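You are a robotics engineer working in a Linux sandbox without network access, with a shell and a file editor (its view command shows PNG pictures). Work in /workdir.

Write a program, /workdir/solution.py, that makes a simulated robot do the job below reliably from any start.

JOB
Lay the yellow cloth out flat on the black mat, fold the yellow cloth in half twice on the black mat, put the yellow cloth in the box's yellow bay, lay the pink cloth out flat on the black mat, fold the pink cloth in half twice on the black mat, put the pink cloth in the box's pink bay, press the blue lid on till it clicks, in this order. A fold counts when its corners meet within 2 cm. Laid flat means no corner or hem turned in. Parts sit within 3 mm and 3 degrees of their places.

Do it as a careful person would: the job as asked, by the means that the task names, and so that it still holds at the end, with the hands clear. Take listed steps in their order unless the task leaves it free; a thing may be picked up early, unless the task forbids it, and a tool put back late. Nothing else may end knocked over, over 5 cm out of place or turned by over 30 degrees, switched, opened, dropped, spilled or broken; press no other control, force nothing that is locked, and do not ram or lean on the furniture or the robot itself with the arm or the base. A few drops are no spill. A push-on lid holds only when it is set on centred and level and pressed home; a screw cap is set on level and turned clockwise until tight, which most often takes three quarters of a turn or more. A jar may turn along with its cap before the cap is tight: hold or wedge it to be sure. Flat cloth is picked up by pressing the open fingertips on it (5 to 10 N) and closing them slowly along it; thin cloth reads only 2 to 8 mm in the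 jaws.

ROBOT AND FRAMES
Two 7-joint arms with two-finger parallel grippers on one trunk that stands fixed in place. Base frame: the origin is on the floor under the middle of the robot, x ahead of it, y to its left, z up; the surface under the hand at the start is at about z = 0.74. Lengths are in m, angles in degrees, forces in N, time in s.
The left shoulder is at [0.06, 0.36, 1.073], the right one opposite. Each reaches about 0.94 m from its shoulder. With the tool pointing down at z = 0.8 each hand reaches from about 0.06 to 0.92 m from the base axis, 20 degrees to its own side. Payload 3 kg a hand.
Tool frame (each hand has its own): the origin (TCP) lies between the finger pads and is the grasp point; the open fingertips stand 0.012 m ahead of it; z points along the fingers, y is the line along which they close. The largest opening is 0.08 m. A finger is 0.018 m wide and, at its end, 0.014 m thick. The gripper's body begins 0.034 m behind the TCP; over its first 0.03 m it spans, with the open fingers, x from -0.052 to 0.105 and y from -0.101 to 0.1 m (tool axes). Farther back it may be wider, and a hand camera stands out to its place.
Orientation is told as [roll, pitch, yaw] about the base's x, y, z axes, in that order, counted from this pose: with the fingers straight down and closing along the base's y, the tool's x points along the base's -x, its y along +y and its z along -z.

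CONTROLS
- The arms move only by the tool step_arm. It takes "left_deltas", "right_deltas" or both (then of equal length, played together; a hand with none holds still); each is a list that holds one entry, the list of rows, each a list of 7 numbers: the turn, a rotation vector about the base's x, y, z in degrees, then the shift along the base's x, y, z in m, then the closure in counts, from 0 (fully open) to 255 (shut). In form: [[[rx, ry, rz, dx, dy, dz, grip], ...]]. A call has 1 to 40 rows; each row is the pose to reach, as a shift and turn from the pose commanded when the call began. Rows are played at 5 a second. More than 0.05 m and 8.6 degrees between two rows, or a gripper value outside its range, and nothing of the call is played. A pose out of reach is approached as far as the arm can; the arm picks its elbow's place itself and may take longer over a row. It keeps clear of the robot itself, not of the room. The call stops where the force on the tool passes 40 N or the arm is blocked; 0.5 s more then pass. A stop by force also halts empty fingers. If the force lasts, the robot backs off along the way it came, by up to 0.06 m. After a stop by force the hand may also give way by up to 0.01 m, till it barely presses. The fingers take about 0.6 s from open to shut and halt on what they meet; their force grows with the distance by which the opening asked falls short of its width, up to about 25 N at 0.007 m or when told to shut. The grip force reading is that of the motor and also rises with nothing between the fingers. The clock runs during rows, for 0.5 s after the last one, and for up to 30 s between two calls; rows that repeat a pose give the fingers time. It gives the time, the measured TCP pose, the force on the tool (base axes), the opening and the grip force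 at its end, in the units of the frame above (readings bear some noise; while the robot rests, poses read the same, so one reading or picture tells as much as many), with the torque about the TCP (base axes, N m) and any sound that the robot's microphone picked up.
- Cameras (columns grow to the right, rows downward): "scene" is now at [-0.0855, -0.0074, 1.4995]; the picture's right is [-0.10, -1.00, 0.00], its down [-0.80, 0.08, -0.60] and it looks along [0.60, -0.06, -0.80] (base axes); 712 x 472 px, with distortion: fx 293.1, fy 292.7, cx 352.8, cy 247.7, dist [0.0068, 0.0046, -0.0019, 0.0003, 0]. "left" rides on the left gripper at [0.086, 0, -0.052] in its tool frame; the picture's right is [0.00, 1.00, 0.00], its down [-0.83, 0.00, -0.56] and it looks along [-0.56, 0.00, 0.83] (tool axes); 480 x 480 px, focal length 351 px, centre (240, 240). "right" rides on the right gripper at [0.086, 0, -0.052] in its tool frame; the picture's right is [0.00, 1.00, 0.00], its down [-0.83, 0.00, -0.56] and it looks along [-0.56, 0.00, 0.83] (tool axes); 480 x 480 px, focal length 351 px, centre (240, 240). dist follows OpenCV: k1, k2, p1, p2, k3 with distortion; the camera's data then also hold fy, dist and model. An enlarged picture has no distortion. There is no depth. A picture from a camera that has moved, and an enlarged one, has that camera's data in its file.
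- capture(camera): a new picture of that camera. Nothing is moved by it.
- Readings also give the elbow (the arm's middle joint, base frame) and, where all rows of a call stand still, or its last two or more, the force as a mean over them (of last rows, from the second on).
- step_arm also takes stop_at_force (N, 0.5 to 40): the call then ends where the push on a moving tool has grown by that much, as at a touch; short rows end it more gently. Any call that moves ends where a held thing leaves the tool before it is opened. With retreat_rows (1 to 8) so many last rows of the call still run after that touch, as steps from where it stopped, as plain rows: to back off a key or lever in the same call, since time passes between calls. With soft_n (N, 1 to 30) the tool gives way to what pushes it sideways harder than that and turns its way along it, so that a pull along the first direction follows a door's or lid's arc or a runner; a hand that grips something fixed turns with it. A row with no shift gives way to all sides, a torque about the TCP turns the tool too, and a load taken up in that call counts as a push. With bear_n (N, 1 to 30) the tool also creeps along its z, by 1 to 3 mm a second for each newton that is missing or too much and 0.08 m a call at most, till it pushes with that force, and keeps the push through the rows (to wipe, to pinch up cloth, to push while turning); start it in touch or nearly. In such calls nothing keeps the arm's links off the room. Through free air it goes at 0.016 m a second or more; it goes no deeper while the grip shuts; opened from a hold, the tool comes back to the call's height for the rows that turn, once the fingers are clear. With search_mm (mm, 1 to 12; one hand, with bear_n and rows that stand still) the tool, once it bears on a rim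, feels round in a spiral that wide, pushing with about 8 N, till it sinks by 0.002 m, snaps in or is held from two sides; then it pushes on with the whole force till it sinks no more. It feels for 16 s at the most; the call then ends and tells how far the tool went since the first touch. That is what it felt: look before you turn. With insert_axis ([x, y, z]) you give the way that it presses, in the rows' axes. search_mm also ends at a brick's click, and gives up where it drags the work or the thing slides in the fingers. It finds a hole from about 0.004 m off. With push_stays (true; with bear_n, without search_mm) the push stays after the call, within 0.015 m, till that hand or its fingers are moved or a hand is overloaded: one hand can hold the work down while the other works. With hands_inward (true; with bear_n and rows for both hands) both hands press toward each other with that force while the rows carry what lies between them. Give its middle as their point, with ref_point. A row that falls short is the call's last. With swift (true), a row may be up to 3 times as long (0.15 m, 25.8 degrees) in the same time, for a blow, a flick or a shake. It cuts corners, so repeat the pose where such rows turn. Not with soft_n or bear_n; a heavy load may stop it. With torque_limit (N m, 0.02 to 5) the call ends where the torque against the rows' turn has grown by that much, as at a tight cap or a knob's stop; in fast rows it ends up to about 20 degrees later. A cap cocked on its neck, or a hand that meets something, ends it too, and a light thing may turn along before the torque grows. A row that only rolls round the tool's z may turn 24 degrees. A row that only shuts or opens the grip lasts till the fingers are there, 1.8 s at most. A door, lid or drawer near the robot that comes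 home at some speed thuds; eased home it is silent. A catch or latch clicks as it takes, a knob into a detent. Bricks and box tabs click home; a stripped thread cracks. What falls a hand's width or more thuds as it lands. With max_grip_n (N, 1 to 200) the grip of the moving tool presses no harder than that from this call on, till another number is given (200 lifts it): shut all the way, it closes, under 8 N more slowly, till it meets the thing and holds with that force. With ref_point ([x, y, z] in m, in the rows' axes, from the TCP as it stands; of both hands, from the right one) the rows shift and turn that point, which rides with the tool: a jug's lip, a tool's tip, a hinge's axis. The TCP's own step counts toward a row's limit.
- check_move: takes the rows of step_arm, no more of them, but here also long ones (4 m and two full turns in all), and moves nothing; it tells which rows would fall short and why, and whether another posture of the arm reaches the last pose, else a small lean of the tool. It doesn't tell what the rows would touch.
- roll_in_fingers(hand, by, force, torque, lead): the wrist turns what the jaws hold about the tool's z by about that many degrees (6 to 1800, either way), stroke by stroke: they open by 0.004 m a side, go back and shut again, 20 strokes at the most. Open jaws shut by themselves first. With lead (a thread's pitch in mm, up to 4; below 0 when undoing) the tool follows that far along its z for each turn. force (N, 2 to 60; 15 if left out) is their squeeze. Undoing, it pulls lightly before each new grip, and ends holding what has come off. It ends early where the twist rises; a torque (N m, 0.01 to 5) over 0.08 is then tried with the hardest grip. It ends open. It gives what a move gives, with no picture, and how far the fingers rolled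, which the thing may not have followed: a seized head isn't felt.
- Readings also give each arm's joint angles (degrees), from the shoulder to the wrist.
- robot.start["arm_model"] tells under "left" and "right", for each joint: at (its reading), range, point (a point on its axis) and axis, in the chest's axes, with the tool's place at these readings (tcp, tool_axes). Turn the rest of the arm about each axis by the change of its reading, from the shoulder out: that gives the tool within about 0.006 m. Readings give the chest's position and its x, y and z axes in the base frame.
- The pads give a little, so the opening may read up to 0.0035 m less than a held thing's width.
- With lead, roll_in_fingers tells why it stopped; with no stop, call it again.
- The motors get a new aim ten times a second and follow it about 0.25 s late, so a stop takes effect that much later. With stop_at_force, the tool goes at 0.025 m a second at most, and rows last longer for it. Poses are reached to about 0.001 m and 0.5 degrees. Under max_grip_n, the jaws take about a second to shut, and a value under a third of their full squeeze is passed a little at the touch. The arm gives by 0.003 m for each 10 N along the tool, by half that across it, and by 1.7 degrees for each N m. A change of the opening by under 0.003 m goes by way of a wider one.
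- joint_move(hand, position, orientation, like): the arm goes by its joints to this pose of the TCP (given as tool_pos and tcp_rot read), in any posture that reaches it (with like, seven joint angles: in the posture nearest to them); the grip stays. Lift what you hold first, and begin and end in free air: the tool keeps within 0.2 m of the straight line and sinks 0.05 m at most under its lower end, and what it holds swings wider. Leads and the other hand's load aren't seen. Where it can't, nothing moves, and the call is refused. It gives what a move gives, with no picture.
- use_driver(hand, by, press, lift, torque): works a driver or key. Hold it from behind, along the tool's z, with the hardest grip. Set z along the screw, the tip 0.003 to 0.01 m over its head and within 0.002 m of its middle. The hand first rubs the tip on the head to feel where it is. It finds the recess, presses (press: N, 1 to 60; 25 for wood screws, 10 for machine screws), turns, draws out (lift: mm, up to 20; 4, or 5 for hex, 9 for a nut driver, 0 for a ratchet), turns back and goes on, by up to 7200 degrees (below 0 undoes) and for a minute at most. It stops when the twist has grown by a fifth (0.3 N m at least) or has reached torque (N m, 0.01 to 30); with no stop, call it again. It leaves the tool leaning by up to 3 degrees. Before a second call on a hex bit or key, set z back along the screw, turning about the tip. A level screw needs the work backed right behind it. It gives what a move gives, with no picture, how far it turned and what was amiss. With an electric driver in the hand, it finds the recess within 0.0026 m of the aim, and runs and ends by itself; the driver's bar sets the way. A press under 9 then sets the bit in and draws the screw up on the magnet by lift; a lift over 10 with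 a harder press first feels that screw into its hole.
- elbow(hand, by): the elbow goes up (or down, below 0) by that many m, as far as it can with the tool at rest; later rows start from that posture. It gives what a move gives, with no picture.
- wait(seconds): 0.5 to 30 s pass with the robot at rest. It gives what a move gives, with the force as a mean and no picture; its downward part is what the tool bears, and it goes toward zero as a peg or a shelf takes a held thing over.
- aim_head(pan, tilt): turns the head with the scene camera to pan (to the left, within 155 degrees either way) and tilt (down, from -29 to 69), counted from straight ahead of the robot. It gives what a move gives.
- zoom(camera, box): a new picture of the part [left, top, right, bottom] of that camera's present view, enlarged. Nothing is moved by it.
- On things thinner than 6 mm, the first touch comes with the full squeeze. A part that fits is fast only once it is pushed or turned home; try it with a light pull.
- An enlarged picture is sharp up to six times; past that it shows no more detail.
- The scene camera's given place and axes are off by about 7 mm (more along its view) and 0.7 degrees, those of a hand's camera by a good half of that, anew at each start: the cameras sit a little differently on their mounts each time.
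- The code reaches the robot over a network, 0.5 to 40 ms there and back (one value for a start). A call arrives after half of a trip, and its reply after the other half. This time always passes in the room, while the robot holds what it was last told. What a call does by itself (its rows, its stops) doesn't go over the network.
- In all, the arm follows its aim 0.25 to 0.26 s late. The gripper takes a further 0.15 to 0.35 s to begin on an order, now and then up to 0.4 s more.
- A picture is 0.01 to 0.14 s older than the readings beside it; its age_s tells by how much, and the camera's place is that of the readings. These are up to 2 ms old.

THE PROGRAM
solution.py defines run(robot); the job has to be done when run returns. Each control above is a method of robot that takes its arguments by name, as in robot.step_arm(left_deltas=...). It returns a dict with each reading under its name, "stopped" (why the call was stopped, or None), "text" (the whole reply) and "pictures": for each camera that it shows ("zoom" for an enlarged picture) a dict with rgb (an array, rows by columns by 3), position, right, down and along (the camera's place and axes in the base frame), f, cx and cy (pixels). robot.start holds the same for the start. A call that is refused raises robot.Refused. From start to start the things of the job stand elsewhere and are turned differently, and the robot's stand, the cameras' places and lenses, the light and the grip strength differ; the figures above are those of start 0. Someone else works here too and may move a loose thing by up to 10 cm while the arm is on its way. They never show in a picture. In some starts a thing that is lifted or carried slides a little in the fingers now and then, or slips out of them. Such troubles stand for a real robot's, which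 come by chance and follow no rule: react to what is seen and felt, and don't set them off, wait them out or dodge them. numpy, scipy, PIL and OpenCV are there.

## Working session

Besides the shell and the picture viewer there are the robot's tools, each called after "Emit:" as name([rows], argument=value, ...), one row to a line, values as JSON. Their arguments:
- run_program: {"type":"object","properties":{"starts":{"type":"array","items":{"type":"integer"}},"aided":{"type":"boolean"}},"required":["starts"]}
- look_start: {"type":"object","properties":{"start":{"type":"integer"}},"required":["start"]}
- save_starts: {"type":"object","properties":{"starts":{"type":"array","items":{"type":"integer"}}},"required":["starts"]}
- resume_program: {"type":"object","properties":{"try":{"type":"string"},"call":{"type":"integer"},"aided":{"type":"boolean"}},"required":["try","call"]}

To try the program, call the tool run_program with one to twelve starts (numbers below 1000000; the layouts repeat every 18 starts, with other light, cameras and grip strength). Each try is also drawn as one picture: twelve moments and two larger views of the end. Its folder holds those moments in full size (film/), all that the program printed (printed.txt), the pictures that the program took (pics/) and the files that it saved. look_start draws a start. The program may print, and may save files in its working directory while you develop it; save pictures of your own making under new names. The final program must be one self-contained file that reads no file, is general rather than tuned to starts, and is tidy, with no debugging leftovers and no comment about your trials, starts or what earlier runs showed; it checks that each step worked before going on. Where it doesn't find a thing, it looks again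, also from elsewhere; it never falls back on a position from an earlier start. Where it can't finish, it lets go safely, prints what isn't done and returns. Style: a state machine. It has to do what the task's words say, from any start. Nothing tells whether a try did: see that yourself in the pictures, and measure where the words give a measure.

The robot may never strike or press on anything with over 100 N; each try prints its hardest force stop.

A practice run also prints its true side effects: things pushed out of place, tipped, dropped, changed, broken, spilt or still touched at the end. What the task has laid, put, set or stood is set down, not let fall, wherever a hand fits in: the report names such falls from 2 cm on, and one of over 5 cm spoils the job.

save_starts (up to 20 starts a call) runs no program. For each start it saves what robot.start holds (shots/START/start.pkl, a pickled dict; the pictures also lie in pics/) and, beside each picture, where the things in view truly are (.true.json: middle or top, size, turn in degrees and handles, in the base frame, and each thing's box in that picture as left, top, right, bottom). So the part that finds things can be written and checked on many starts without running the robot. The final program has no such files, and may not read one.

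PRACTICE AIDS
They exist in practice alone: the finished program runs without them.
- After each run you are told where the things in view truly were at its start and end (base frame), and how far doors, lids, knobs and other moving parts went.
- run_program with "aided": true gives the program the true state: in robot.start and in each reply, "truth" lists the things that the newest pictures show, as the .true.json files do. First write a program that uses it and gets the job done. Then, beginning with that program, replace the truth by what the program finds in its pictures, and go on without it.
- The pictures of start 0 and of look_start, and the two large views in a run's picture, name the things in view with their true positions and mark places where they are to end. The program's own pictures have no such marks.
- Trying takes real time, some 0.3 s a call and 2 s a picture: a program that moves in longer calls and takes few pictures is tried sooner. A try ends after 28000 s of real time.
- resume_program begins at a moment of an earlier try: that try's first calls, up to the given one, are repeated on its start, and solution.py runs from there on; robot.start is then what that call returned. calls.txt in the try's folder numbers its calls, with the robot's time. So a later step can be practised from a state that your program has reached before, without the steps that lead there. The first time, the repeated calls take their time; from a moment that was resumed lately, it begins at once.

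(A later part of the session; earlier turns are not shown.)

```bash
cd /workdir/dev; cat p2_cloth.py
```

```text
# ---------------------------------------------------------------- seeing a cloth

WEAVE_PERIOD = 0.0033
PINCH_GAP = 0.038
STRADDLE_GAP = 0.056
PACKET_SIZE = (0.127, 0.129)


def cloth_mask(view, colour, cell):
    """The cloth in a picture whose pixels are `cell` wide; thin marks of its colour are left out."""
    mask = colour_mask(view.rgb, colour)
    cores = blobs(opened(mask, max(2, round(0.011 / cell))))
    if not cores:
        return None
    chroma = np.ptp(cv2.GaussianBlur(view.rgb, (3, 3), 0), axis=2)
    reach = max(2, round(0.002 / cell))
    rim = cv2.erode(mask.astype(np.uint8), disc(reach)) == 0
    mask &= ~(rim & (chroma < 0.45 * cv2.dilate(chroma, disc(reach))))
    return max(blobs(opened(mask, 1), cores[0].sum() // 2) or cores, key=lambda blob: (blob & cores[0]).sum())


def spot_cloth(view, colour):
    """Roughly where a cloth lies, or None."""
    grid = Grid((0.55, 0.05), 0.6, 0.003)
    found = blobs(opened(colour_mask(view.from_above(grid, TABLE_Z + 0.012), colour), 4), 400)
    return grid.cells(found[0]).mean(0) if found else None


def outline(mask, grid, spacing=0.001):
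    """The mask's outer edge as evenly spaced points, anticlockwise seen from above."""
    edge = max(cv2.findContours(mask.astype(np.uint8), cv2.RETR_EXTERNAL, cv2.CHAIN_APPROX_NONE)[0], key=len)
    points = ndimage.gaussian_filter1d(grid.xy(edge[:, 0]), 1.0, axis=0, mode="wrap")
    if cross(points, np.roll(points, -1, 0)).sum() < 0:
        points = points[::-1]
    points = np.vstack([points, points[:1]])
    length = np.concatenate([[0], np.cumsum(np.linalg.norm(np.diff(points, axis=0), axis=1))])
    at = np.arange(0, length[-1], spacing)
    return np.column_stack([np.interp(at, length, points[:, k]) for k in range(2)])


def edge_toward(edge, place, course):
    """Where a line from a place inside an outline meets it."""
    offsets = edge - place
    return edge[np.argmin(np.abs(cross(course, offsets)) + (offsets @ course < 0))]


def inner_angles(points, arm):
    """The angle inside an anticlockwise outline at each point, between chords `arm` points long."""
    ahead, behind = np.roll(points, -arm, 0) - points, np.roll(points, arm, 0) - points
    return np.degrees(np.arctan2(cross(ahead, behind), (ahead * behind).sum(1))) % 360


def fit_line(points):
    """Middle, direction (from first to last point) and scatter of the best line through the points."""
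    middle = points.mean(0)
    _, spread, axes = np.linalg.svd(points - middle, full_matrices=False)
    return middle, axes[0] * np.sign(axes[0] @ (points[-1] - points[0])), spread[1] / math.sqrt(len(points))


def weave_field(grey, core, cell):
    """The threads' direction at every second pixel of a map, as a complex number of four times its heading."""
    mean = cv2.GaussianBlur(grey * core, (0, 0), 3) / (cv2.GaussianBlur(core, (0, 0), 3) + 1e-6)
    fine = np.clip(grey - mean, -0.06, 0.06) * core
    x = np.arange(-16, 17) * cell
    bell = np.exp(-0.5 * (x / 0.003) ** 2)
    total, moment = 1e-12, 0.0
    for angle in np.radians(np.arange(0, 180, 15)):
        down, right = (bell * np.exp(2j * np.pi * x * c / WEAVE_PERIOD) for c in (np.cos(angle), np.sin(angle)))
        rr, ii, ri, ir = (cv2.sepFilter2D(fine, -1, a, b)[::2, ::2] for a, b in (
            (right.real, down.real), (right.imag, down.imag), (right.real, down.imag), (right.imag, down.real)))
        power = cv2.GaussianBlur((rr - ii) ** 2 + (ri + ir) ** 2, (0, 0), 3) ** 2
        total, moment = total + power, moment - power * np.exp(4j * angle)
    return moment / total


class Rim:
    """The cloth's outline in one view. Hems run with the weave and stay bright; folds are shaded."""

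    HEIGHT = 0.005

    def __init__(self, view, mask, grid):
        z = MAT_Z + self.HEIGHT
        self.view = view
        self.inside = view.from_above(grid, z, mask) > 127
        self.grey = np.log(view.from_above(grid, z).astype(np.float32).sum(2) + 10)
        self.depth = cv2.distanceTransform(self.inside.astype(np.uint8), cv2.DIST_L2, 3) * grid.cell
        self.field = weave_field(self.grey, (self.depth > 0.0013).astype(np.float32), grid.cell)
        self.points = outline(self.inside, grid)
        self.sharpness = inner_angles(self.points, 5)
        tangent = np.roll(self.points, -6, 0) - np.roll(self.points, 6, 0)
        self.course = np.arctan2(tangent[:, 1], tangent[:, 0])
        inward = np.column_stack([-np.sin(self.course), np.cos(self.course)])
        at = np.clip(grid.pixels(self.points + 0.005 * inward), 0, grid.size - 1).astype(int) // 2
        self.weave = self.field[at[:, 1], at[:, 0]]
        deep, shallow = (np.mean([grid.read(self.grey, self.points + d * inward) for d in depths], 0)
                         for depths in ((0.006, 0.007, 0.008, 0.009), (0.0013, 0.0018, 0.0023)))
        self.shade = np.clip((ndimage.gaussian_filter1d(deep - shallow, 3, mode="wrap") - 0.02) / 0.08, 0, 1)

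    def index_of(self, tip):
        seen = self.view.raised(tip.xy, MAT_Z + tip.height, MAT_Z + self.HEIGHT)
        return int(np.argmin(np.linalg.norm(self.points - seen, axis=1) * 12000 + self.sharpness))

    def agreement(self, part, course):
        """1 where the weave runs along the course, -1 where it runs on the bias."""
        return float((self.weave[part] * np.exp(-4j * course)).real.mean())

    def corner_signs(self, tip):
        """Angle and bluntness of a tip, and the lesser agreement and greater shade of its two edges."""
        k = self.index_of(tip)
        arms = [(k + sense * np.arange(26)) % len(self.points) for sense in (1, -1)]
        ahead, behind = (heading(fit_line(self.points[arm[2:]])[1]) for arm in arms)
        (first, u, _), (second, v, _) = (fit_line(self.points[arm[3:13]]) for arm in arms)
        bluntness = 0.005
        if abs(cross(u, v)) > 0.2:
            meeting = first + u * cross(second - first, v) / cross(u, v)
            bluntness = min(np.linalg.norm(self.points - meeting, axis=1).min(), bluntness)
        agreement = min(self.agreement(arm[6:], math.radians(c)) for arm, c in zip(arms, (ahead, behind)))
        return (behind - ahead) % 360, bluntness, agreement, max(self.shade[arm[9:]].mean() for arm in arms)

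    def edge_signs(self, a, b):
        """Length, agreement with the weave, shade and bulge of the outline from tip a anticlockwise to tip b."""
        first, last = self.index_of(a), self.index_of(b)
        part = (first + np.arange(max((last - first) % len(self.points), 40))) % len(self.points)
        chord = unit(b.xy - a.xy)
        bulge = np.abs(cross(chord, self.points[part] - self.points[first])).max()
        length = np.linalg.norm(np.diff(self.points[np.append(part[::20], last)], axis=0), axis=1).sum()
        part = part[15:-15]
        return (length, self.agreement(part, math.radians(heading(chord))), self.agreement(part, self.course[part]),
                self.shade[part].mean(), bulge)


class Tip:
    """A point where the cloth's outline juts out: a real corner, or merely the end of a fold."""

    def __init__(self, xy, height):
        self.xy, self.height = xy, height
        self.out = None
        self.belief = 0.0


class Ear:
    """A corner that is turned in: where it belongs, how far short it falls, and the ways its two hems run."""

    def __init__(self, corner, depth, wavier, straighter):
        self.corner, self.depth, self.hems = corner, depth, (wavier, straighter)
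        self.out = -unit(wavier + straighter)


class Grip:
    """A place to pinch: the fingertips either press on the cloth or stand on both sides of it."""

    def __init__(self, xy, yaw=0.0, cost=0.0, pressed=True):
        self.xy, self.yaw, self.cost, self.pressed = xy, yaw, cost, pressed
        self.gap = PINCH_GAP if pressed else STRADDLE_GAP


class Sight:
    """A cloth as two views from different places show it."""

    def __init__(self, views, colour):
        self.views, self.colour = views, colour
        self.masks, seen = [], []
        for view in views:
            mask = cloth_mask(view, colour, (view.eye[2] - MAT_Z) / view.focal[0])
            self.masks.append(mask.astype(np.uint8) * 255)
            seen.append(view.on_plane(np.argwhere(mask)[::50, ::-1], MAT_Z))
        low, high = np.vstack(seen).min(0), np.vstack(seen).max(0)
        self.grid = Grid((low + high) / 2, min(max(high - low) / 2, 0.35) + 0.02, 0.0005)
        self.cover = np.any([self.slice(self.grid, h) for h in (0.001, 0.004, 0.008, 0.012, 0.017, 0.023)], 0)
        self.footprint = self.slice(self.grid, 0.002)
        self.area = self.footprint.sum() * self.grid.cell ** 2
        self.cells = self.grid.cells(self.cover)[::7]
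        self.centre = self.cells.mean(0)

    def slice(self, grid, height):
        """Where both views allow cloth at this height over the mat."""
        first, second = (v.from_above(grid, MAT_Z + height, m) > 127 for v, m in zip(self.views, self.masks))
        return first & second

    def clutter(self):
        """Points on the other coloured things that lie near the cloth."""
        grid = Grid(self.centre, 0.26, 0.004)
        foreign = True
        for view, mask in zip(self.views, self.masks):
            rgb = view.from_above(grid, MAT_Z + 0.005)
            coloured = np.ptp(rgb, axis=2) > np.maximum(0.28 * rgb.max(2), 30)
            foreign = foreign & coloured & (view.from_above(grid, MAT_Z + 0.005, mask) == 0)
        return grid.cells(opened(foreign, 3))

    def locate(self, view, xy):
        """The tip that one view shows at xy, at the height where it best fits the other view."""
        heights = np.arange(0.0, 0.05, 0.0007)
        places = [view.raised(xy, MAT_Z + Rim.HEIGHT, MAT_Z + height) for height in heights]
        misfits = []
        for place, height in zip(places, heights):
            grid = Grid(place, 0.007, 0.0005)
            first, second = (v.from_above(grid, MAT_Z + height, m) for v, m in zip(self.views, self.masks))
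            misfits.append(cv2.absdiff(first, second).mean() / 255 + 0.5 * height)
        best = int(np.argmin(misfits))
        return Tip(places[best], heights[best])

    def rims(self):
        return [Rim(view, mask, self.grid) for view, mask in zip(self.views, self.masks)]

    def tips(self):
        found = []
        for rim in self.rims:
            fine = (rim.sharpness + inner_angles(rim.points, 14)) / 2
            for angles, apart in ((fine, 0.015), (inner_angles(rim.points, 30), 0.03)):
                peaks = (angles == ndimage.minimum_filter1d(angles, 21, mode="wrap")) & (angles < 150)
                found += [(apart, angles[k], rim.view, rim.points[k]) for k in np.flatnonzero(peaks)]
        tips = []
        for apart, _, view, xy in sorted(found, key=lambda f: f[:2]):
            tip = self.locate(view, xy)
            near = self.cells[np.linalg.norm(self.cells - tip.xy, axis=1) < 0.03]
            if len(near) and all(dist(tip.xy, other.xy) > apart for other in tips):
                tip.out = unit(tip.xy - near.mean(0))
                tip.belief = corner_belief(*np.mean([rim.corner_signs(tip) for rim in self.rims], 0))
                tips.append(tip)
        return tips

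    def grip_at(self, tip, yaw):
        """The best place near a tip for a hand with this yaw, or None."""
        along, across = np.meshgrid(*[np.arange(-100, 101) * 0.001] * 2)
        points = tip.xy + along[..., None] * direction(yaw) + across[..., None] * direction(yaw + 90)
        cloth = self.grid.read(self.cover, points).astype(np.float32)
        reach = np.hypot(along, across)

        def under_fingers(gap, grow):
            share = cv2.blur(cloth, (19 + 2 * grow, 15 + 2 * grow))
            return [np.roll(share, sense * round(gap * 500 + 7), 0) for sense in (1, -1)]

        support = np.minimum(*under_fingers(PINCH_GAP, 0))
        pressing = np.where(support > 0.55, reach / 0.03 + 0.4 - 1.2 * np.minimum(support, 0.75), 9.0)
        between = cv2.blur(cloth, (19, round(STRADDLE_GAP * 1000))) * STRADDLE_GAP
        free = (np.maximum(*under_fingers(STRADDLE_GAP, 2)) < 0.01) & (between > 0.009)
        offset = np.linalg.norm(points - tip.xy + 0.02 * tip.out, axis=2)
        straddling = np.where(free, 0.6 + offset / 0.012 + abs(cross(direction(yaw), tip.out)), 9.0)
        costs = np.minimum(pressing, straddling)
        best = np.unravel_index(np.argmin(costs), costs.shape)
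        if costs[best] > 1.6:
            return None
        return Grip(points[best], yaw, float(costs[best]), bool(pressing[best] <= straddling[best]))

    def rectangle(self):
        return Rectangle.around(self.edge)

    def edge(self):
        return outline(self.footprint, self.grid)

    def corners_by(self, yaw):
        """The tips at the outline's corners, anticlockwise from the far left of one who faces `yaw`."""
        return [min(self.tips, key=lambda tip: dist(tip.xy, c)) for c in Rectangle.around(self.edge, yaw).corners()]

    def side_middles(self, yaw):
        """The middles of the outline's left and right side, for one who faces `yaw`."""
        corners = [tip.xy for tip in self.corners_by(yaw)]
        sides = [((a + b) / 2, -perp(unit(b - a))) for a, b in (corners[:2], corners[2:])]
        return [edge_toward(self.edge, middle - 0.04 * out, out) for middle, out in sides]

    def worst_corner(self):
        """The corner of a nearly square outline that falls shortest of where its two hems would meet."""
        frame, ears = self.rectangle, []
        for signs in itertools.product((1, -1), (1, -1)):
            inset = frame.size / 2 - frame.local(self.edge) * signs
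            hems = [self.edge[(inset[:, k] < 0.035) & (np.abs(inset[:, 1 - k] - 0.11) < 0.06)] for k in range(2)]
            if min(map(len, hems)) > 50:
                (first, u, _), (second, v, _) = sorted(map(fit_line, hems), key=lambda line: -line[2])
                corner = first + u * cross(second - first, v) / cross(u, v)
                ears.append(Ear(corner, nearest(corner[None], self.edge), unit(first - corner), unit(second - corner)))
        return max(ears, key=lambda ear: ear.depth, default=None)

    def flanks(self):
        """The middles of the outline's two long sides, as tips."""
        frame = self.rectangle
        tips = []
        for out in frame.axes[np.argmin(frame.size)] * [[1], [-1]]:
            tips.append(Tip(edge_toward(self.edge, self.centre, out), 0.0))
            tips[-1].out = out
        return tips

    def edges(self):
        """Pairs of tips, anticlockwise, each with how much it looks like a whole hem."""
        for a, b in itertools.permutations(self.tips, 2):
            if 0.11 < dist(a.xy, b.xy) < 0.3:
                signs = np.mean([rim.edge_signs(a, b) for rim in self.rims], 0)
                yield hem_belief(*signs) * (0.6 + 0.4 * a.belief) * (0.6 + 0.4 * b.belief), a, b


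def corner_belief(angle, bluntness, agreement, shade):
    score = 0.5 - max(abs(angle - 90) - 8, 0) / 12 - (bluntness - 0.001) / 0.0007 + 2.5 * agreement - 2.0 * shade
    return 1 / (1 + math.exp(-score))


def hem_belief(length, along_chord, along_rim, shade, bulge):
    return float(np.interp(length, [0.10, 0.15, 0.23, 0.275, 0.32], [0.2, 0.55, 1.0, 1.0, 0.0])
                 * np.interp(0.6 * along_chord + 0.4 * along_rim, [-0.5, 0.0, 0.8], [0.0, 0.3, 1.0])
                 * (1 - 0.5 * shade) * np.interp(bulge, [0.02, 0.07], [1.0, 0.0]))


# ---------------------------------------------------------------- seeing the layers of a folded cloth

def woven(view, grid, z):
    """How strongly each place on a map is textured in all directions, as cloth is and print is not."""
    grey = np.log(view.from_above(grid, z).astype(np.float32).sum(2) + 10)
    band = np.clip(cv2.GaussianBlur(grey, (0, 0), 1.0) - cv2.GaussianBlur(grey, (0, 0), 2.5), -0.03, 0.03)
    down, right = np.gradient(band)
    dd, rr, dr = (cv2.GaussianBlur(a, (0, 0), 4) for a in (down * down, right * right, down * right))
    return np.sqrt(np.maximum((dd + rr) / 2 - np.hypot((dd - rr) / 2, dr), 0))


def hem_inset(view, z, corner, along, inward):
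    """How far in from one side of a corner the innermost hem runs."""
    a, b = np.meshgrid(np.arange(0.0, 0.024, 0.0004), np.arange(-0.004, 0.055, 0.0004))
    strength = 0.0
    for slope in np.linspace(-0.36, 0.36, 19):
        points = corner + a[..., None] * along + (b + slope * (a - 0.012))[..., None] * inward
        grey = np.log(view.sample(points, z).astype(np.float32).sum(2) + 10)
        steps = np.subtract(*(ndimage.gaussian_filter1d(grey, blur, axis=0, order=1) for blur in (1.5, 5)))
        low, high = np.percentile(steps, (30, 70), axis=1)
        strength = np.maximum(strength, np.maximum(low, -high))
    peaks = (strength == ndimage.maximum_filter1d(strength, 11)) & (strength > 0.0075)
    return b[peaks, 0].max(initial=0.0)


class Packet:
    """A twice folded cloth, seen from above. Its frame's axes point to the hems at its tail and at its open side."""

    def __init__(self, view, colour, place, ground, yaw):
        grid, z = Grid(place, 0.12, 0.0004), ground + 0.005
        texture = woven(view, grid, z)
        level = np.median(texture[np.linalg.norm(grid.points - place, axis=2) < 0.04])
        mask = closed((texture > 0.55 * level) & colour_mask(view.from_above(grid, z), colour), 4)
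        found = blobs(opened(ndimage.binary_fill_holes(opened(mask, 6)), 25))
        if not found:
            raise Mishap("the folded cloth is not in sight")
        self.edge, self.z = outline(found[0], grid), z
        frame = Rectangle.around(self.edge, yaw)
        self.centre, self.axes = frame.centre, frame.axes * [[1], [-1]]
        local = (grid.cells(found[0]) - self.centre) @ self.axes.T
        self.corner = self.centre + frame.size / 2 @ self.axes
        self.lag, self.lead = np.zeros(2), np.zeros(2)
        for k in range(2):
            chord = local[np.abs(local[:, 1 - k] - frame.size[1 - k] / 2 + 0.022) < 0.004, k]
            start = self.corner - self.axes[1 - k] * (0.008 + self.lag[0])
            top = min(frame.size[k] / 2 - hem_inset(view, z, start, -self.axes[1 - k], -self.axes[k]), chord.max())
            self.lag[k] = chord.max() - top
            self.lead[k] = max(top - chord.min() - PACKET_SIZE[k], 0.0) * (2 - k)
        self.fill = len(local) * grid.cell ** 2 / np.prod(PACKET_SIZE)

    @property
    def spread(self):
        """How far apart the four corners lie: the top one lags behind some layers and leads others."""
        return float(np.linalg.norm(self.lag + self.lead))

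    @property
    def wanted_shift(self):
        """The shift of the upper layers that would bring the corners together."""
        return (self.lag - self.lead) @ self.axes
```

```bash
cd /workdir/dev; cat p4_plan.py p6_judge.py p0_dev.py mk.sh xt.py
```

```text
# ---------------------------------------------------------------- where the hands can go

PINCH_Z = MAT_Z + TIP
FULL_STRETCH = 0.712
OWN_SIDE = 0.22
TRAIL = 0.26
SLIDE_LEAN = 15
BODY = np.array([[x, y, -0.045] for x in (-0.05, 0.0, 0.032) for y in np.linspace(-0.098, 0.098, 15)]
                + [[x, y, -0.045] for x in np.linspace(0.04, 0.105, 5) for y in (-0.018, 0.018)])


def leaned(p, toward, degrees):
    """The pose with its fingers tipped toward a level direction, about the tool point."""
    lean = Rotation.from_rotvec(np.array([toward[1], -toward[0], 0.0]) * degrees, degrees=True)
    angles = (lean * Rotation.from_euler("xyz", p[3:], degrees=True)).as_euler("xyz", degrees=True)
    return np.array([*p[:3], angles[0], angles[1], wrap(angles[2], about=p[5])])


def trailing(xy, yaw, forward, lean):
    """A pose on the mat whose fingers trail behind the hand, so that they slide forward without digging in."""
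    return leaned(pose(xy, PINCH_Z + 0.014 * math.sin(math.radians(lean)), yaw), -forward, lean)


def above(p, height):
    return p + [0, 0, height, 0, 0, 0]


def drawn_back(p, distance):
    """The pose, moved back along its fingers."""
    return np.array([*placed(p, [0, 0, -distance]), *p[3:]])


def within_reach(hand, p):
    """The pose, tipped outward as far as the arm needs to get there."""
    outward = unit(p[:2] - SHOULDER[hand][:2])
    for degrees in range(0, 40, 3):
        tipped = leaned(p, outward, degrees)
        if stretch_of_arm(hand, tipped) < FULL_STRETCH - 0.015:
            break
    return tipped


def can_reach(hand, p):
    turn = SIDE[hand] * (p[5] - heading(p[:2] - SHOULDER[hand][:2]))
    return -195 < turn < 105 and 0.24 < stretch_of_arm(hand, p) < FULL_STRETCH


def vantage(hand, eye, target, yaw=0.0):
    """The pose that aims the hand's camera at a target from `eye`, or from as near to there as the arm gets."""
    back = np.append(unit(SHOULDER[hand][:2] - eye[:2]), 0.0)
    for distance in np.arange(0, 0.3, 0.01):
        p = aimed(eye + back * distance, target, yaw)
        if stretch_of_arm(hand, p) < FULL_STRETCH - 0.015:
            break
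    return p


def placed(p, points):
    """Points given in the tool's frame, in the base frame."""
    return p[:3] + np.asarray(points) @ tool_axes(p).T


def nearest(a, b):
    return float(np.linalg.norm(a[:, None] - b[None], axis=2).min())


def hands_clear(poses):
    """Whether the two grippers, wrists and forearms stay apart at these poses."""
    def forearm(hand):
        wrist = placed(poses[hand], [0, 0, -0.2])[:2]
        return wrist + np.linspace(0, 0.3, 12)[:, None] * unit(SHOULDER[hand][:2] - wrist)

    return (nearest(*(placed(poses[h], BODY)[:, :2] for h in HANDS)) > 0.014
            and nearest(*map(forearm, HANDS)) > 0.15)


def stages_clear(stages, count=6):
    """Whether both hands can pass from each stage (a pose for each hand) to the next."""
    return all(hands_clear({h: a[h] + (b[h] - a[h]) * share for h in HANDS})
               for a, b in zip(stages, stages[1:]) for share in np.linspace(0, 1, count + 1)[1:])


def ways_of(stages):
    return {h: [stage[h] for stage in stages] for h in stages[0]}


def parked(hand):
    return pose((0.45, SIDE[hand] * 0.48), 1.08)


def route(now, goals):
    """Stages that take the hands to their goals without their meeting."""
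    def spaced(poses, gap):
        line = unit(poses["left"][:2] - poses["right"][:2])
        return {h: within_reach(h, pose(p[:2] + SIDE[h] * gap * unit(line + [0, 1]), max(p[2], 0.9), p[5]))
                for h, p in poses.items()}

    for stages in ([], [spaced(goals, 0.06)], [spaced(now, 0.06)], [spaced(now, 0.07), spaced(goals, 0.07)]):
        if stages_clear([now, *stages, goals], 10):
            return [*stages, goals]
    return [spaced(now, 0.14), spaced(goals, 0.14), goals]


class Pair:
    """Both hands holding a cloth between them; each is turned by its own angle from facing the other."""

    def __init__(self, grips):
        line = grips["left"].xy - grips["right"].xy
        self.grips = grips
        self.centre = (grips["left"].xy + grips["right"].xy) / 2
        self.yaw = wrap(heading(line) - 90)
        self.span = float(np.linalg.norm(line))
        self.turns = {h: 0.0 for h in HANDS}

    def at(self, centre, yaw, height):
        """The hands' poses with their middle at `centre` and their fingertips so high over the mat."""
        poses = {}
        for h in HANDS:
            out = SIDE[h] * direction(yaw + 90)
            p = pose(centre + out * self.span / 2, PINCH_Z + height, yaw - SIDE[h] * 90 + self.turns[h])
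            poses[h] = within_reach(h, p) if height > 0 else p
        return poses

    def pinches(self):
        return self.at(self.centre, self.yaw, 0.0)

    def swing(self, centre, yaw, heights):
        """Stages that carry the cloth from where it was pinched to a new place and heading."""
        count = max(2, math.ceil(abs(yaw - self.yaw) / 20))
        return [self.at(self.centre + (centre - self.centre) * k, self.yaw + (yaw - self.yaw) * k,
                        np.interp(k, [0, 0.5], heights)) for k in np.linspace(0, 1, count + 1)]


class Table:
    """What stands on the table, and the moves that it leaves room for."""

    def __init__(self, mat, box):
        self.mat, self.box = mat, box
        self.clutter = np.zeros((0, 2))

    def has_room(self, hand, p, gap):
        """Whether the hand reaches this low pose and keeps off the box and other things."""
        half = gap / 2 + 0.028
        fingers = placed(p, [[x, y, 0] for x in (-0.012, 0.012) for y in np.linspace(-half, half, 5)])[:, :2]
        body = placed(p, BODY + [0, 0, 0.011])
        low = body[body[:, 2] < RIM_Z + 0.005, :2]
        return (can_reach(hand, p) and self.box.outside(np.vstack([fingers, low])).min() > 0.008
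                and (not len(self.clutter) or nearest(fingers, self.clutter) > 0.004))

    def suits(self, poses):
        """Whether both hands, shut, have room at these low poses."""
        return hands_clear(poses) and all(self.has_room(h, poses[h], 0.0) for h in HANDS)

    def plan_trail(self, hand, yaw, out):
        """Where one hand, which holds a tip that points `out`, trails the cloth across the mat: (cost, hang, laid)."""
        options = []
        for course, shift in itertools.product((50, 230, 130, 310), (0.0, 0.025, 0.05)):
            way = direction(course)
            middle = self.mat.centre + shift * unit(SHOULDER[hand][:2] - self.mat.centre)
            last_yaw = wrap(yaw + course - heading(out), about=-SIDE[hand] * 45)
            laid = pose(middle + 0.135 * way, PINCH_Z + 0.006, last_yaw)
            hang = within_reach(hand, pose(middle - 0.225 * way, 1.09, last_yaw))
            if (self.has_room(hand, laid, OPEN / 2) and can_reach(hand, hang)
                    and all(SIDE[hand] * p[1] > -OWN_SIDE for p in (hang, laid))):
                options.append((shift * 5 + 0.3 * (course % 180 > 90) + abs(last_yaw - yaw) / 600, hang, laid))
        return min(options, key=lambda option: option[0], default=None)

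    def plan_drag(self, sight, tip):
        """The hand and the grip with which to lift the cloth by a tip."""
        options = []
        for hand, swerve, flip in itertools.product(HANDS, (0, -25, 25, -50, 50), (0, 180)):
            yaw = wrap(heading(tip.out) + flip + swerve, about=-SIDE[hand] * 45)
            grip = SIDE[hand] * tip.xy[1] > -OWN_SIDE and sight.grip_at(tip, yaw)
            if grip and self.has_room(hand, pose(grip.xy, PINCH_Z, yaw), grip.gap):
                trail = self.plan_trail(hand, yaw, tip.out)
                if trail:
                    options.append((grip.cost + trail[0] + abs(yaw) / 600, hand, grip))
        return min(options, key=lambda option: option[0])[1:] if options else None

    def landing_for(self, pair, way):
        """Where the pair ends when it trails the cloth along the mat, toward (-1) or away from (1) the robot."""
        left = max(pair.span - 0.24, 0.0) / 2
        for lead in np.arange(0.12 if pair.span < 0.25 else 0.05, 0.03, -0.015):
            end = self.mat.at([way * lead, left])
            if all(self.has_room(h, p, PINCH_GAP) for h, p in
                   pair.at(end + way * direction(self.mat.yaw) * 0.012, self.mat.yaw, 0.0).items()):
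                return end
        return None

    def plan_slide(self, sight, a, b):
        """Both hands press on the corners a and b and draw the cloth along: (first poses, last poses), or None."""
        along = unit(b.xy - a.xy)
        forward = -perp(along)
        spots = [a.xy + 0.015 * along - 0.02 * forward, b.xy - 0.015 * along - 0.02 * forward]
        course = wrap(self.mat.yaw, 90, heading(forward))
        middle = (spots[0] + spots[1]) / 2
        ahead, aside = direction(course), direction(course + 90)
        room = CLOTH_SIZE / 2 - 0.008 - (middle - self.mat.centre) @ ahead
        lengths = np.arange(np.clip(room, 0.03, 0.1), 0.015, -0.01)
        for lean, length in sorted(itertools.product((SLIDE_LEAN, 8, 0), lengths), key=lambda c: -c[0] - 400 * c[1]):
            drift = np.clip((self.mat.centre - middle) @ aside, -length / 3, length / 3)
            turn = np.clip(course - heading(forward), -length * 200, length * 200)
            reach = direction(heading(along) + turn) * (dist(*spots) / 2 + 0.003)
            ends = [middle + ahead * length + aside * drift + sense * reach for sense in (-1, 1)]
            for order in ((0, 1), (1, 0)):
                yaw = wrap(heading(spots[order[0]] - spots[order[1]]) - 90)
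                first, last = ({h: trailing(places[k], yaw + turned - SIDE[h] * 90, forward, lean)
                                for h, k in zip(HANDS, order)} for places, turned in ((spots, 0), (ends, turn)))
                if abs(yaw) < 100 and self.suits(first) and self.suits(last):
                    return first, last
        return None

    def plan_stroke(self, ear, along, inward):
        """One hand holds a hem down while the other strokes it out over the ear: (first poses, last poses), or None."""
        pin = ear.corner + 0.225 * along + 0.015 * inward
        start, end = (ear.corner + a * along + b * inward for a, b in ((0.05, 0.015), (-0.004, 0.009)))
        for lean, (stroker, holder) in itertools.product((SLIDE_LEAN, 8, 0), (HANDS, HANDS[::-1])):
            yaw = wrap(heading(-SIDE[stroker] * along) - 90)
            first, last = ({stroker: trailing(place, yaw - SIDE[stroker] * 90, -along, lean),
                            holder: pose(pin, PINCH_Z, yaw - SIDE[holder] * 90)} for place in (start, end))
            if abs(yaw) < 100 and self.suits(first) and self.suits(last):
                return first, last
        return None

    def plan_parting(self, place, axis, shift, gap):
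        """The hand and pose with which the shut fingers press on a place and part along an axis, or None."""
        options = []
        for hand, flip in itertools.product(HANDS, (90, -90)):
            p = pose(place, PINCH_Z + 0.002, wrap(heading(axis) + flip, about=-SIDE[hand] * 45))
            if SIDE[hand] * place[1] > -OWN_SIDE and self.has_room(hand, p + [*shift, 0, 0, 0, 0], gap):
                options.append((dist(place, SHOULDER[hand][:2]) + abs(p[5]) / 300, hand, p))
        return min(options, key=lambda option: option[0])[1:] if options else None

    def plan_spread(self, sight, a, b):
        """Both hands lift the cloth by two tips and lay it down stretched: (cost, pair, way)."""
        best = None
        for tips in (dict(zip(HANDS, (a, b))), dict(zip(HANDS, (b, a)))):
            yaw = wrap(heading(tips["left"].xy - tips["right"].xy) - 90)
            if abs(yaw) > 100:
                continue
            way = 1.0 if direction(yaw) @ (a.xy - sight.centre) > 0 else -1.0
            choices = {h: [] for h in HANDS}
            for h, turn in itertools.product(HANDS, (0, -20, 20, -40, 40, -65, 65, -90, 90)):
                grip_yaw = yaw - SIDE[h] * 90 + turn
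                grip = sight.grip_at(tips[h], grip_yaw)
                if grip and self.has_room(h, pose(grip.xy, PINCH_Z, grip_yaw), grip.gap):
                    choices[h].append((grip.cost + math.sqrt(abs(turn) / 120), grip))
            for left, right in sorted(itertools.product(*choices.values()), key=lambda c: c[0][0] + c[1][0]):
                cost = left[0] + right[0] + abs(yaw) / 100
                if best and cost >= best[0]:
                    break
                pair = Pair({"left": left[1], "right": right[1]})
                pair.turns = {h: pair.grips[h].yaw - pair.yaw + SIDE[h] * 90 for h in HANDS}
                end = self.landing_for(pair, way) if hands_clear(pair.pinches()) else None
                if end is not None:
                    hang = end - TRAIL * way * direction(self.mat.yaw)
                    stages = pair.swing(hang, self.mat.yaw, (0.1, 0.27))
                    if stages_clear(stages, 1) and all(can_reach(h, s[h]) for s in stages for h in HANDS):
                        best = (cost, pair, way)
        return best


# ---------------------------------------------------------------- judging a cloth and choosing the next move

CORNERS_MEET = 0.019


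def side_lengths(corners):
    return np.linalg.norm(corners - np.roll(corners, 1, 0), axis=1)


def lies_on(mat, sight):
    return mat.outside(sight.edge).max() < -0.002


def is_flat(sight):
    """Whether the cloth shows as a whole square with four real corners."""
    if sight.area < 0.055:
        return False
    tips = sight.corners_by(0)
    corners = np.array([tip.xy for tip in tips])
    sides = side_lengths(corners)
    stray = np.min([np.abs(cross(unit(corners[k] - corners[k - 1]), sight.edge - corners[k])) for k in range(4)], 0)
    skew = abs(dist(corners[0], corners[2]) - dist(corners[1], corners[3]))
    trace("   flat? stray, sides, skew", stray.max(), sides, skew, np.array([t.belief for t in tips]).round(2))  # DEV
    return (stray.max() < 0.007 and np.ptp(sides) < 0.01 and sides.min() > 0.24 and skew < 0.015
            and min(tip.belief for tip in tips) > 0.3)


def is_strip(sight):
    """Whether the outline is that of a cloth folded once, corner on corner."""
    width, length = sorted(sight.rectangle.size)
    return 0.118 < width < 0.137 and 0.245 < length < 0.27 and sight.area > 0.9 * width * length


def is_packet(sight):
    """Whether the outline is that of a cloth folded twice, corner on corner."""
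    size = sight.rectangle.size
    return 0.12 < size.min() and size.max() < 0.14 and sight.area > 0.92 * size.prod()


def choose_slide(table, sight):
    """The slide that promises to smooth the cloth most, or None."""
    options = []
    for belief, a, b in sight.edges():
        plan = belief > 0.4 and dist(a.xy, b.xy) > 0.22 and table.plan_slide(sight, a, b)
        if plan:
            first, last = (np.mean([poses[h][:2] for h in HANDS], 0) for poses in plan)
            shortfall = CLOTH_SIZE - sight.area / dist(a.xy, b.xy)
            options.append((belief + 8 * dist(first, last) + 10 * shortfall - abs(plan[0]["left"][5] + 90) / 200, plan))
    return max(options, key=lambda option: option[0])[1] if options else None


def turned_corner(sight):
    """The one corner that keeps the cloth from lying flat, or None."""
    ear = sight.worst_corner() if sight.area > 0.061 else None
    return ear if ear and 0.006 < ear.depth < 0.032 else None


def is_roll(sight):
    """Whether the cloth lies pleated or rolled along its weave, with no hem free to take."""
    width, length = sorted(sight.rectangle.size)
    return width < 0.125 and 0.2 < length < 0.3 and all(belief < 0.7 for belief, _, _ in sight.edges())


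def choose_spread(table, sight, tried):
    """The two tips most likely to be the ends of one hem, as (pair, way), or None."""
    options = [(belief, a, b) for belief, a, b in sight.edges() if dist(a.xy, b.xy) > 0.125]
    options += [(np.interp(dist(a.xy, b.xy), [0.24, 0.32], [0.15, 0.3]), a, b)
                for a, b in itertools.combinations(sight.tips, 2) if dist(a.xy, b.xy) > 0.24]
    options = [(value * (0.35 if was_tried(a, tried) and was_tried(b, tried) else 1.0), a, b) for value, a, b in options]
    best, chosen = 0.0, None
    for value, a, b in sorted(options, key=lambda option: -option[0])[:6]:
        plan = value >= max(best, 0.15) and table.plan_spread(sight, a, b)
        if plan and value * (1.1 - 0.07 * plan[0]) > best:
            best, chosen = value * (1.1 - 0.07 * plan[0]), plan[1:]
    return chosen


def choose_drag(table, sight, tips, tried):
    """The tip most likely to be a corner, as (hand, grip, tip), or None."""
    def promise(tip):
        return tip.belief + 2 * dist(tip.xy, sight.centre) - 0.7 * was_tried(tip, tried)

    for tip in sorted(tips, key=promise, reverse=True):
        plan = table.plan_drag(sight, tip)
        if plan:
            return (*plan, tip)
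    return None


def was_tried(tip, places):
    return any(dist(tip.xy, place) < 0.055 for place in places)


import pickle, time
_T0 = time.time()
CAP = [1300]; _H = []; _N = [0]; _O = [0]
def _write(name, im):
    cv2.imwrite(name + ".jpg", im[..., ::-1], [cv2.IMWRITE_JPEG_QUALITY, 92])
def trace(kind, *a):
    if kind == "step":
        arms, opt = a; l = arms.reply
        print("   . t=%.1f r%.0f" % (l["time_s"], time.time() - _T0), *["%s %s %s F%s w%.4f g%.0f e%s" % (h[0].upper(), np.round(l[h + "_tool_pos"], 3).tolist(), np.round(l[h + "_tcp_rot"]).astype(int).tolist(), np.round(l[h + "_contact_force"]).astype(int).tolist(), l[h + "_grip_width"], l[h + "_grip_force"], np.round(l[h + "_elbow"], 2).tolist()) for h in ("left", "right")], opt or "", ("STOP:" + l["stopped"][:150]) if l["stopped"] else "", *[s[:200] for s in l["text"].split("\n") if s and not s.startswith(("time_s", "left_", "right_", "chest", "head", "left joints", "right joints", "stopped in", "force stops", "stops so"))], flush=True)
    elif kind == "STATE":
        print(kind, *a, flush=True)
        if a[-1] > CAP[0]: raise SystemExit("sim time cap")
    elif kind == "calib":
        x, r, n = a
        print("calib mat", np.round(x[:4], 4), "rms %.2f" % np.sqrt(np.mean(np.minimum(r[:-18] ** 2, 4))), n, np.round(x[4:] * 1000, 1).tolist())
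    elif kind == "state":
        w = a[0]; t = w.table
        print("RESTORE", repr(dict(error={k: v.round(5).tolist() for k, v in w.eyes.error.items()}, mat=[*t.mat.centre.round(4).tolist(), round(t.mat.yaw, 2)], box=[*t.box.centre.round(4).tolist(), round(t.box.yaw, 2)])))
    elif kind == "look":
        s = a[0]; r = s.rectangle
        print("   area %.4f %s yaw %.0f fill %.3f at %s" % (s.area, r.size.round(4), r.yaw, s.area / r.size.prod(), r.centre.round(3)))
    elif kind == "shape":
        name, s = a
        if name in ("strip", "notch"):
            r = Rectangle.around(s.edge, -40)
            u, v = np.meshgrid(np.arange(-0.15, 0.15, 0.0003), np.arange(0.085, -0.085, -0.0003))
            _write("%02d_%s" % (_N[0], name), s.views[0].sample(r.at(np.stack([u, v], -1)), MAT_Z + 0.003))
        else:
            _write("%02d_%s" % (_N[0], name), s.views[0 if name == "packet" else 1].from_above(Grid(s.centre, 0.1, 0.0003), MAT_Z + 0.006))
    elif kind == "hem":
        im = a[0].copy(); k = np.arange(0, len(im), 6)
        im[k, a[1][k]] = (0, 255, 0); im[k, a[2][k]] = (0, 0, 255)
        im = cv2.resize(im.transpose(1, 0, 2), None, fx=2.5, fy=1, interpolation=cv2.INTER_NEAREST)
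        cv2.putText(im, "%.3f" % a[3], (5, 200), 0, 0.6, (255, 255, 255), 1); _O[0] += 1; _H.append(im)
        if "DEVDIR" not in globals(): _write("%02d_hem%02d" % (_N[0], _O[0]), im)
    elif kind == "corner":
        w, mid, c = a; out = unit(c - mid)
        h = "left" if mid[1] > w.table.mat.centre[1] - 0.1 else "right"
        v = w.pictures_from({h: vantage(h, np.array([*(c + out * 0.10), 0.97]), [*c, 0.748])})[0]
        z = w.eyes.zoom_on(v, with_height(Rectangle(c, 0, (0.09, 0.09)).corners(), 0.748))
        g = Grid(c - out * 0.012, 0.04, 0.00016); im = z.from_above(g, 0.748).copy()
        cv2.line(im, (10, 485), (10 + 125, 485), (0, 255, 0), 3)
        _write("%02d_corner" % _N[0], im)
    elif kind == "inbay":
        w, v, bay = a; z = w.eyes.zoom_on(v, with_height(bay.corners(0.012), FLOOR_Z)); trace("save", "inbay", dict(whole=v, fine=z, bay=bay))
        im = z.from_above(Grid(bay.centre, 0.1, 0.0003), FLOOR_Z + 0.006).copy(); cv2.line(im, (10, 650), (77, 650), (0, 255, 0), 3); _write("%02d_bay" % _N[0], im)
    elif kind == "save":
        _N[0] += 1
        name = "%02d_%s" % (_N[0], a[0])
        def plain(o):
            if isinstance(o, View):
                d = dict(o.__dict__); d["rgb"] = cv2.imencode(".png", o.rgb)[1]; return ("View", d)
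            if isinstance(o, Rectangle): return ("Rect", dict(o.__dict__))
            if isinstance(o, (list, tuple)): return [plain(i) for i in o]
            if isinstance(o, dict): return {k: plain(v) for k, v in o.items()}
            return o
        pickle.dump(plain(a[1]), open(name + ".pkl", "wb")); print("saved", name, "real %.0f" % (time.time() - _T0))
    elif kind == "own":
        _O[0] += 1; cv2.imwrite("%02d_own%02d%s.jpg" % (_N[0], _O[0], a[1][0]), a[0].eyes.zoom(a[1], [130, 200, 350, 420]).rgb[..., ::-1])
    elif kind == "hang":
        if a[0].arms.aim["left"][1] - a[0].arms.aim["right"][1] < 0.14: [_write("%02d_hang%s" % (_N[0], h[0]), a[0].eyes.zoom(h, [60, 30, 420, 390]).rgb) for h in HANDS]
    elif kind == "img":
        print("  ", a[0], _N[0]); _write("%02d_%s" % (_N[0], a[0]), a[1])
    else:
        print(kind, *[np.round(i, 4).tolist() if isinstance(i, (np.ndarray, float)) else i for i in a], flush=True)
#!/bin/bash
cd /workdir/dev
cat $(ls p[1-7]_*.py) p0_dev.py p9_draw.py > lib.py
if [ -n "$1" ]; then cat lib.py "$@" > ../solution.py; else cat lib.py p8_run.py > ../solution.py; fi
echo '
_run = run
def run(robot):
    try: _run(robot)
    except (Mishap, SystemExit) as e: print("MISHAP", e)
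    finally: print("\n" * 2500 + ".")' >> ../solution.py
python3 -m py_compile ../solution.py

S1 = {'error': {'scene': [0.00363, -0.00203, -0.00473, 0.00492, -0.01028, -0.00313], 'left': [0.00041, 0.00279, 0.00433, -0.00357, -0.00256, 0.0067], 'right': [-0.00196, 0.0035, -0.00182, -0.00126, 0.0037, -0.00985]}, 'mat': [0.544, 0.0705, 0.31], 'box': [0.555, -0.205, 0.0]}
S0 = {'error': {'scene': [-0.0063, -0.00619, -0.00329, 0.01815, 0.00926, 0.01978], 'left': [-0.00043, -0.00214, 0.00124, -0.00494, -0.00038, -0.00154], 'right': [-0.0039, -0.0004, 0.00313, -0.00106, 0.00121, 0.0051]}, 'mat': [0.4454, 0.0194, -0.48], 'box': [0.455, -0.254, -0.49]}
S4 = {'error': {'scene': [0.00132, -0.00994, -0.00424, -0.0001, -0.00843, -0.00048], 'left': [0.00081, 0.00146, -6e-05, -0.00612, 0.00415, -0.00239], 'right': [-0.00317, -0.0028, 0.00219, 0.00191, 0.00336, 0.0007]}, 'mat': [0.6454, 0.069, 0.14], 'box': [0.655, -0.2058, 0.13]}
_W = [0]
def resume(robot, state, cloths):
    job = Job(robot); w = job.worker
    w.eyes.error = {k: np.array(v) for k, v in state["error"].items()}
    w.table = Table(Rectangle(state["mat"][:2], state["mat"][2], (MAT_SIZE, MAT_SIZE)), Rectangle(state["box"][:2], state["box"][2], BOX_SIZE))
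    job.cloths = list(cloths)
    return job, w
def own(w, h, n=""):
    _W[0] += 1; _write("%02d_w%02d%s" % (_N[0], _W[0], n), w.eyes.capture(h).rgb)
def near_view(w, target, z=0.76, half=0.1):
    if not hasattr(w, "scene"): w.scene = w.eyes.capture("scene")
    _W[0] += 1; _write("%02d_w%02d" % (_N[0], _W[0]), w.eyes.zoom_on(w.scene, with_height(Rectangle(target, 0, (2 * half, 2 * half)).corners(), z)).rgb)
def side_view(w, c, az, h="left", elev=25, d=0.2, half=0.075, z=0.748):
    eye = np.array([*(c + direction(az) * d * math.cos(math.radians(elev))), z + d * math.sin(math.radians(elev))])
    w.pictures_from({h: aimed(eye, [*c, z], wrap(az + 180, 360, -SIDE[h] * 45))})
    v = w.eyes.capture(h); v = w.eyes.zoom_on(v, with_height(np.array([c + perp(direction(az)) * half, c - perp(direction(az)) * half]), z))
    _W[0] += 1; _write("%02d_w%02d" % (_N[0], _W[0]), v.rgb[::-1, ::-1][120:360])
def tips_pic(w, n=""):
    _W[0] += 1; _write("%02d_w%02d%s" % (_N[0], _W[0], n), w.eyes.zoom("left", [150, 270, 330, 450]).rgb[:330])
def land(w, job, lean=22, back=0.10, tilt=0, views=True):
    arms = w.arms
    pair = Pair({h: Grip(arms.aim[h][:2]) for h in HANDS}, lean=lean)
    half = CLOTH_SIZE / 2; yaw = SECOND_FOLD_YAW; forward = direction(yaw); centre = w.table.mat.centre + [0.01, 0.0]
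    w.carry([pair.at(pair.centre, pair.yaw, half + 0.015)], step=0.03); own(w, "left"); print("hang", [arms.width(h) for h in HANDS])
    start = centre - forward * (half / 2 + back)
    w.carry(pair.swing(start, yaw, (half + 0.015,) * 2)[1:], rest=3)
    w.carry([{h: leaned(p, -forward, tilt) for h, p in pair.at(centre + forward * (half / 2 - a), yaw, z).items()} for a, z in ((0.055, 0.03), (0.02, 0.018), (0.006, 0.008))], step=0.025)
    own(w, "left")
    arms.set_gap({h: 0.03 for h in HANDS}); own(w, "left")
    arms.move({h: [arms.shifted(h, *(forward * 0.012), 0.012), arms.shifted(h, *(forward * 0.02), 0.08)] for h in HANDS})
    s = job.look(); trace("shape", "packet", s); print("call", w.arms.reply["time_s"])
    r = Rectangle.around(s.edge, SECOND_FOLD_YAW)
    if views: side_view(w, r.at([0, 0.06]), 45)
S22 = {'error': {'scene': [0.00276, -0.00661, 0.00235, 0.00537, -0.01363, -0.00023], 'left': [-0.00129, -0.00264, -0.00228, 0.00718, 0.00467, 0.0002], 'right': [0.00151, 0.00296, 0.00188, -0.00629, 0.0021, 0.00442]}, 'mat': [0.6464, 0.0703, -0.04], 'box': [0.6562, -0.2044, -0.02]}
S18 = {'error': {'scene': [0.00395, -0.00605, 0.00611, 0.0057, 0.00589, 0.00324], 'left': [0.00132, -0.00105, -0.00889, -0.00033, -0.00198, 0.00732], 'right': [-0.00033, 0.00215, 0.00392, -0.00254, 0.00328, 0.00505]}, 'mat': [0.4444, 0.0204, -0.15], 'box': [0.4543, -0.2541, -0.18]}
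S100 = {'error': {'scene': [0.00047, -0.00228, -0.00097, 0.00447, 0.00764, -0.00136], 'left': [-0.00049, -0.00211, 0.01299, -0.00092, -0.00225, 0.0004], 'right': [-0.0047, 0.00361, -0.00776, 0.00452, 0.00239, -0.00613]}, 'mat': [0.5947, 0.0697, 0.07], 'box': [0.6045, -0.2048, 0.03]}
S101 = {'error': {'scene': [0.0002, -0.00164, 0.00727, 0.00143, 0.00077, -0.0129], 'left': [-0.00316, -0.00136, -0.00377, -0.00201, -0.00161, -0.00409], 'right': [0.00194, 0.00242, 0.00194, -0.00533, 0.0012, -0.00518]}, 'mat': [0.6443, 0.12, -0.03], 'box': [0.654, -0.1545, -0.09]}
```

```bash
cd /workdir; ls -d */*start101* *start101* 2>/dev/null; ls; cat dev/log.sh; for d in $(ls -d */*start101* 2>/dev/null); do echo $d; grep -c "out of reach" $d/printed.txt; done
```

```text
runs/119_start101
runs/120_start101
__pycache__
dev
pics
runs
shots
solution.py
start0
#!/bin/bash
grep -v '^   \. \|^saved\|RESTORE\|^ *\.$\|^ *$\|^spot\|^calib\|^outline\|^span\|^lifted\|^widths+\|^lies_at' $1/printed.txt | sed -E 's/STATE flatten [0-9]+ t/F/; s/STATE //; s/ +area 0\.0([0-9]{3}) \[([0-9. ]+)\] yaw.*fill ([0-9.]+) at.*/a\1/; s/flat\? stray, sides, skew/f?/; s/widths/w/; s/0\.00?//g' | cut -c1-${2:-70} | tr '\n' ';' | tr -s ' ' | cut -c1-${3:-5000}; echo
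grep 'STOP\|out of reach' $1/printed.txt | grep -v 'as much as\|has grown\|passed its limit at [1-6] N\|passed its limit at 1.5' | sed 's/the readings are.*//; s/approached as far as the arm can//; s/g[0-9]* //g; s/stopped in//; s/the force on the tool passed its limit//' | cut -c1-230 | head -${4:-6}
runs/119_start101
22
runs/120_start101
2
```

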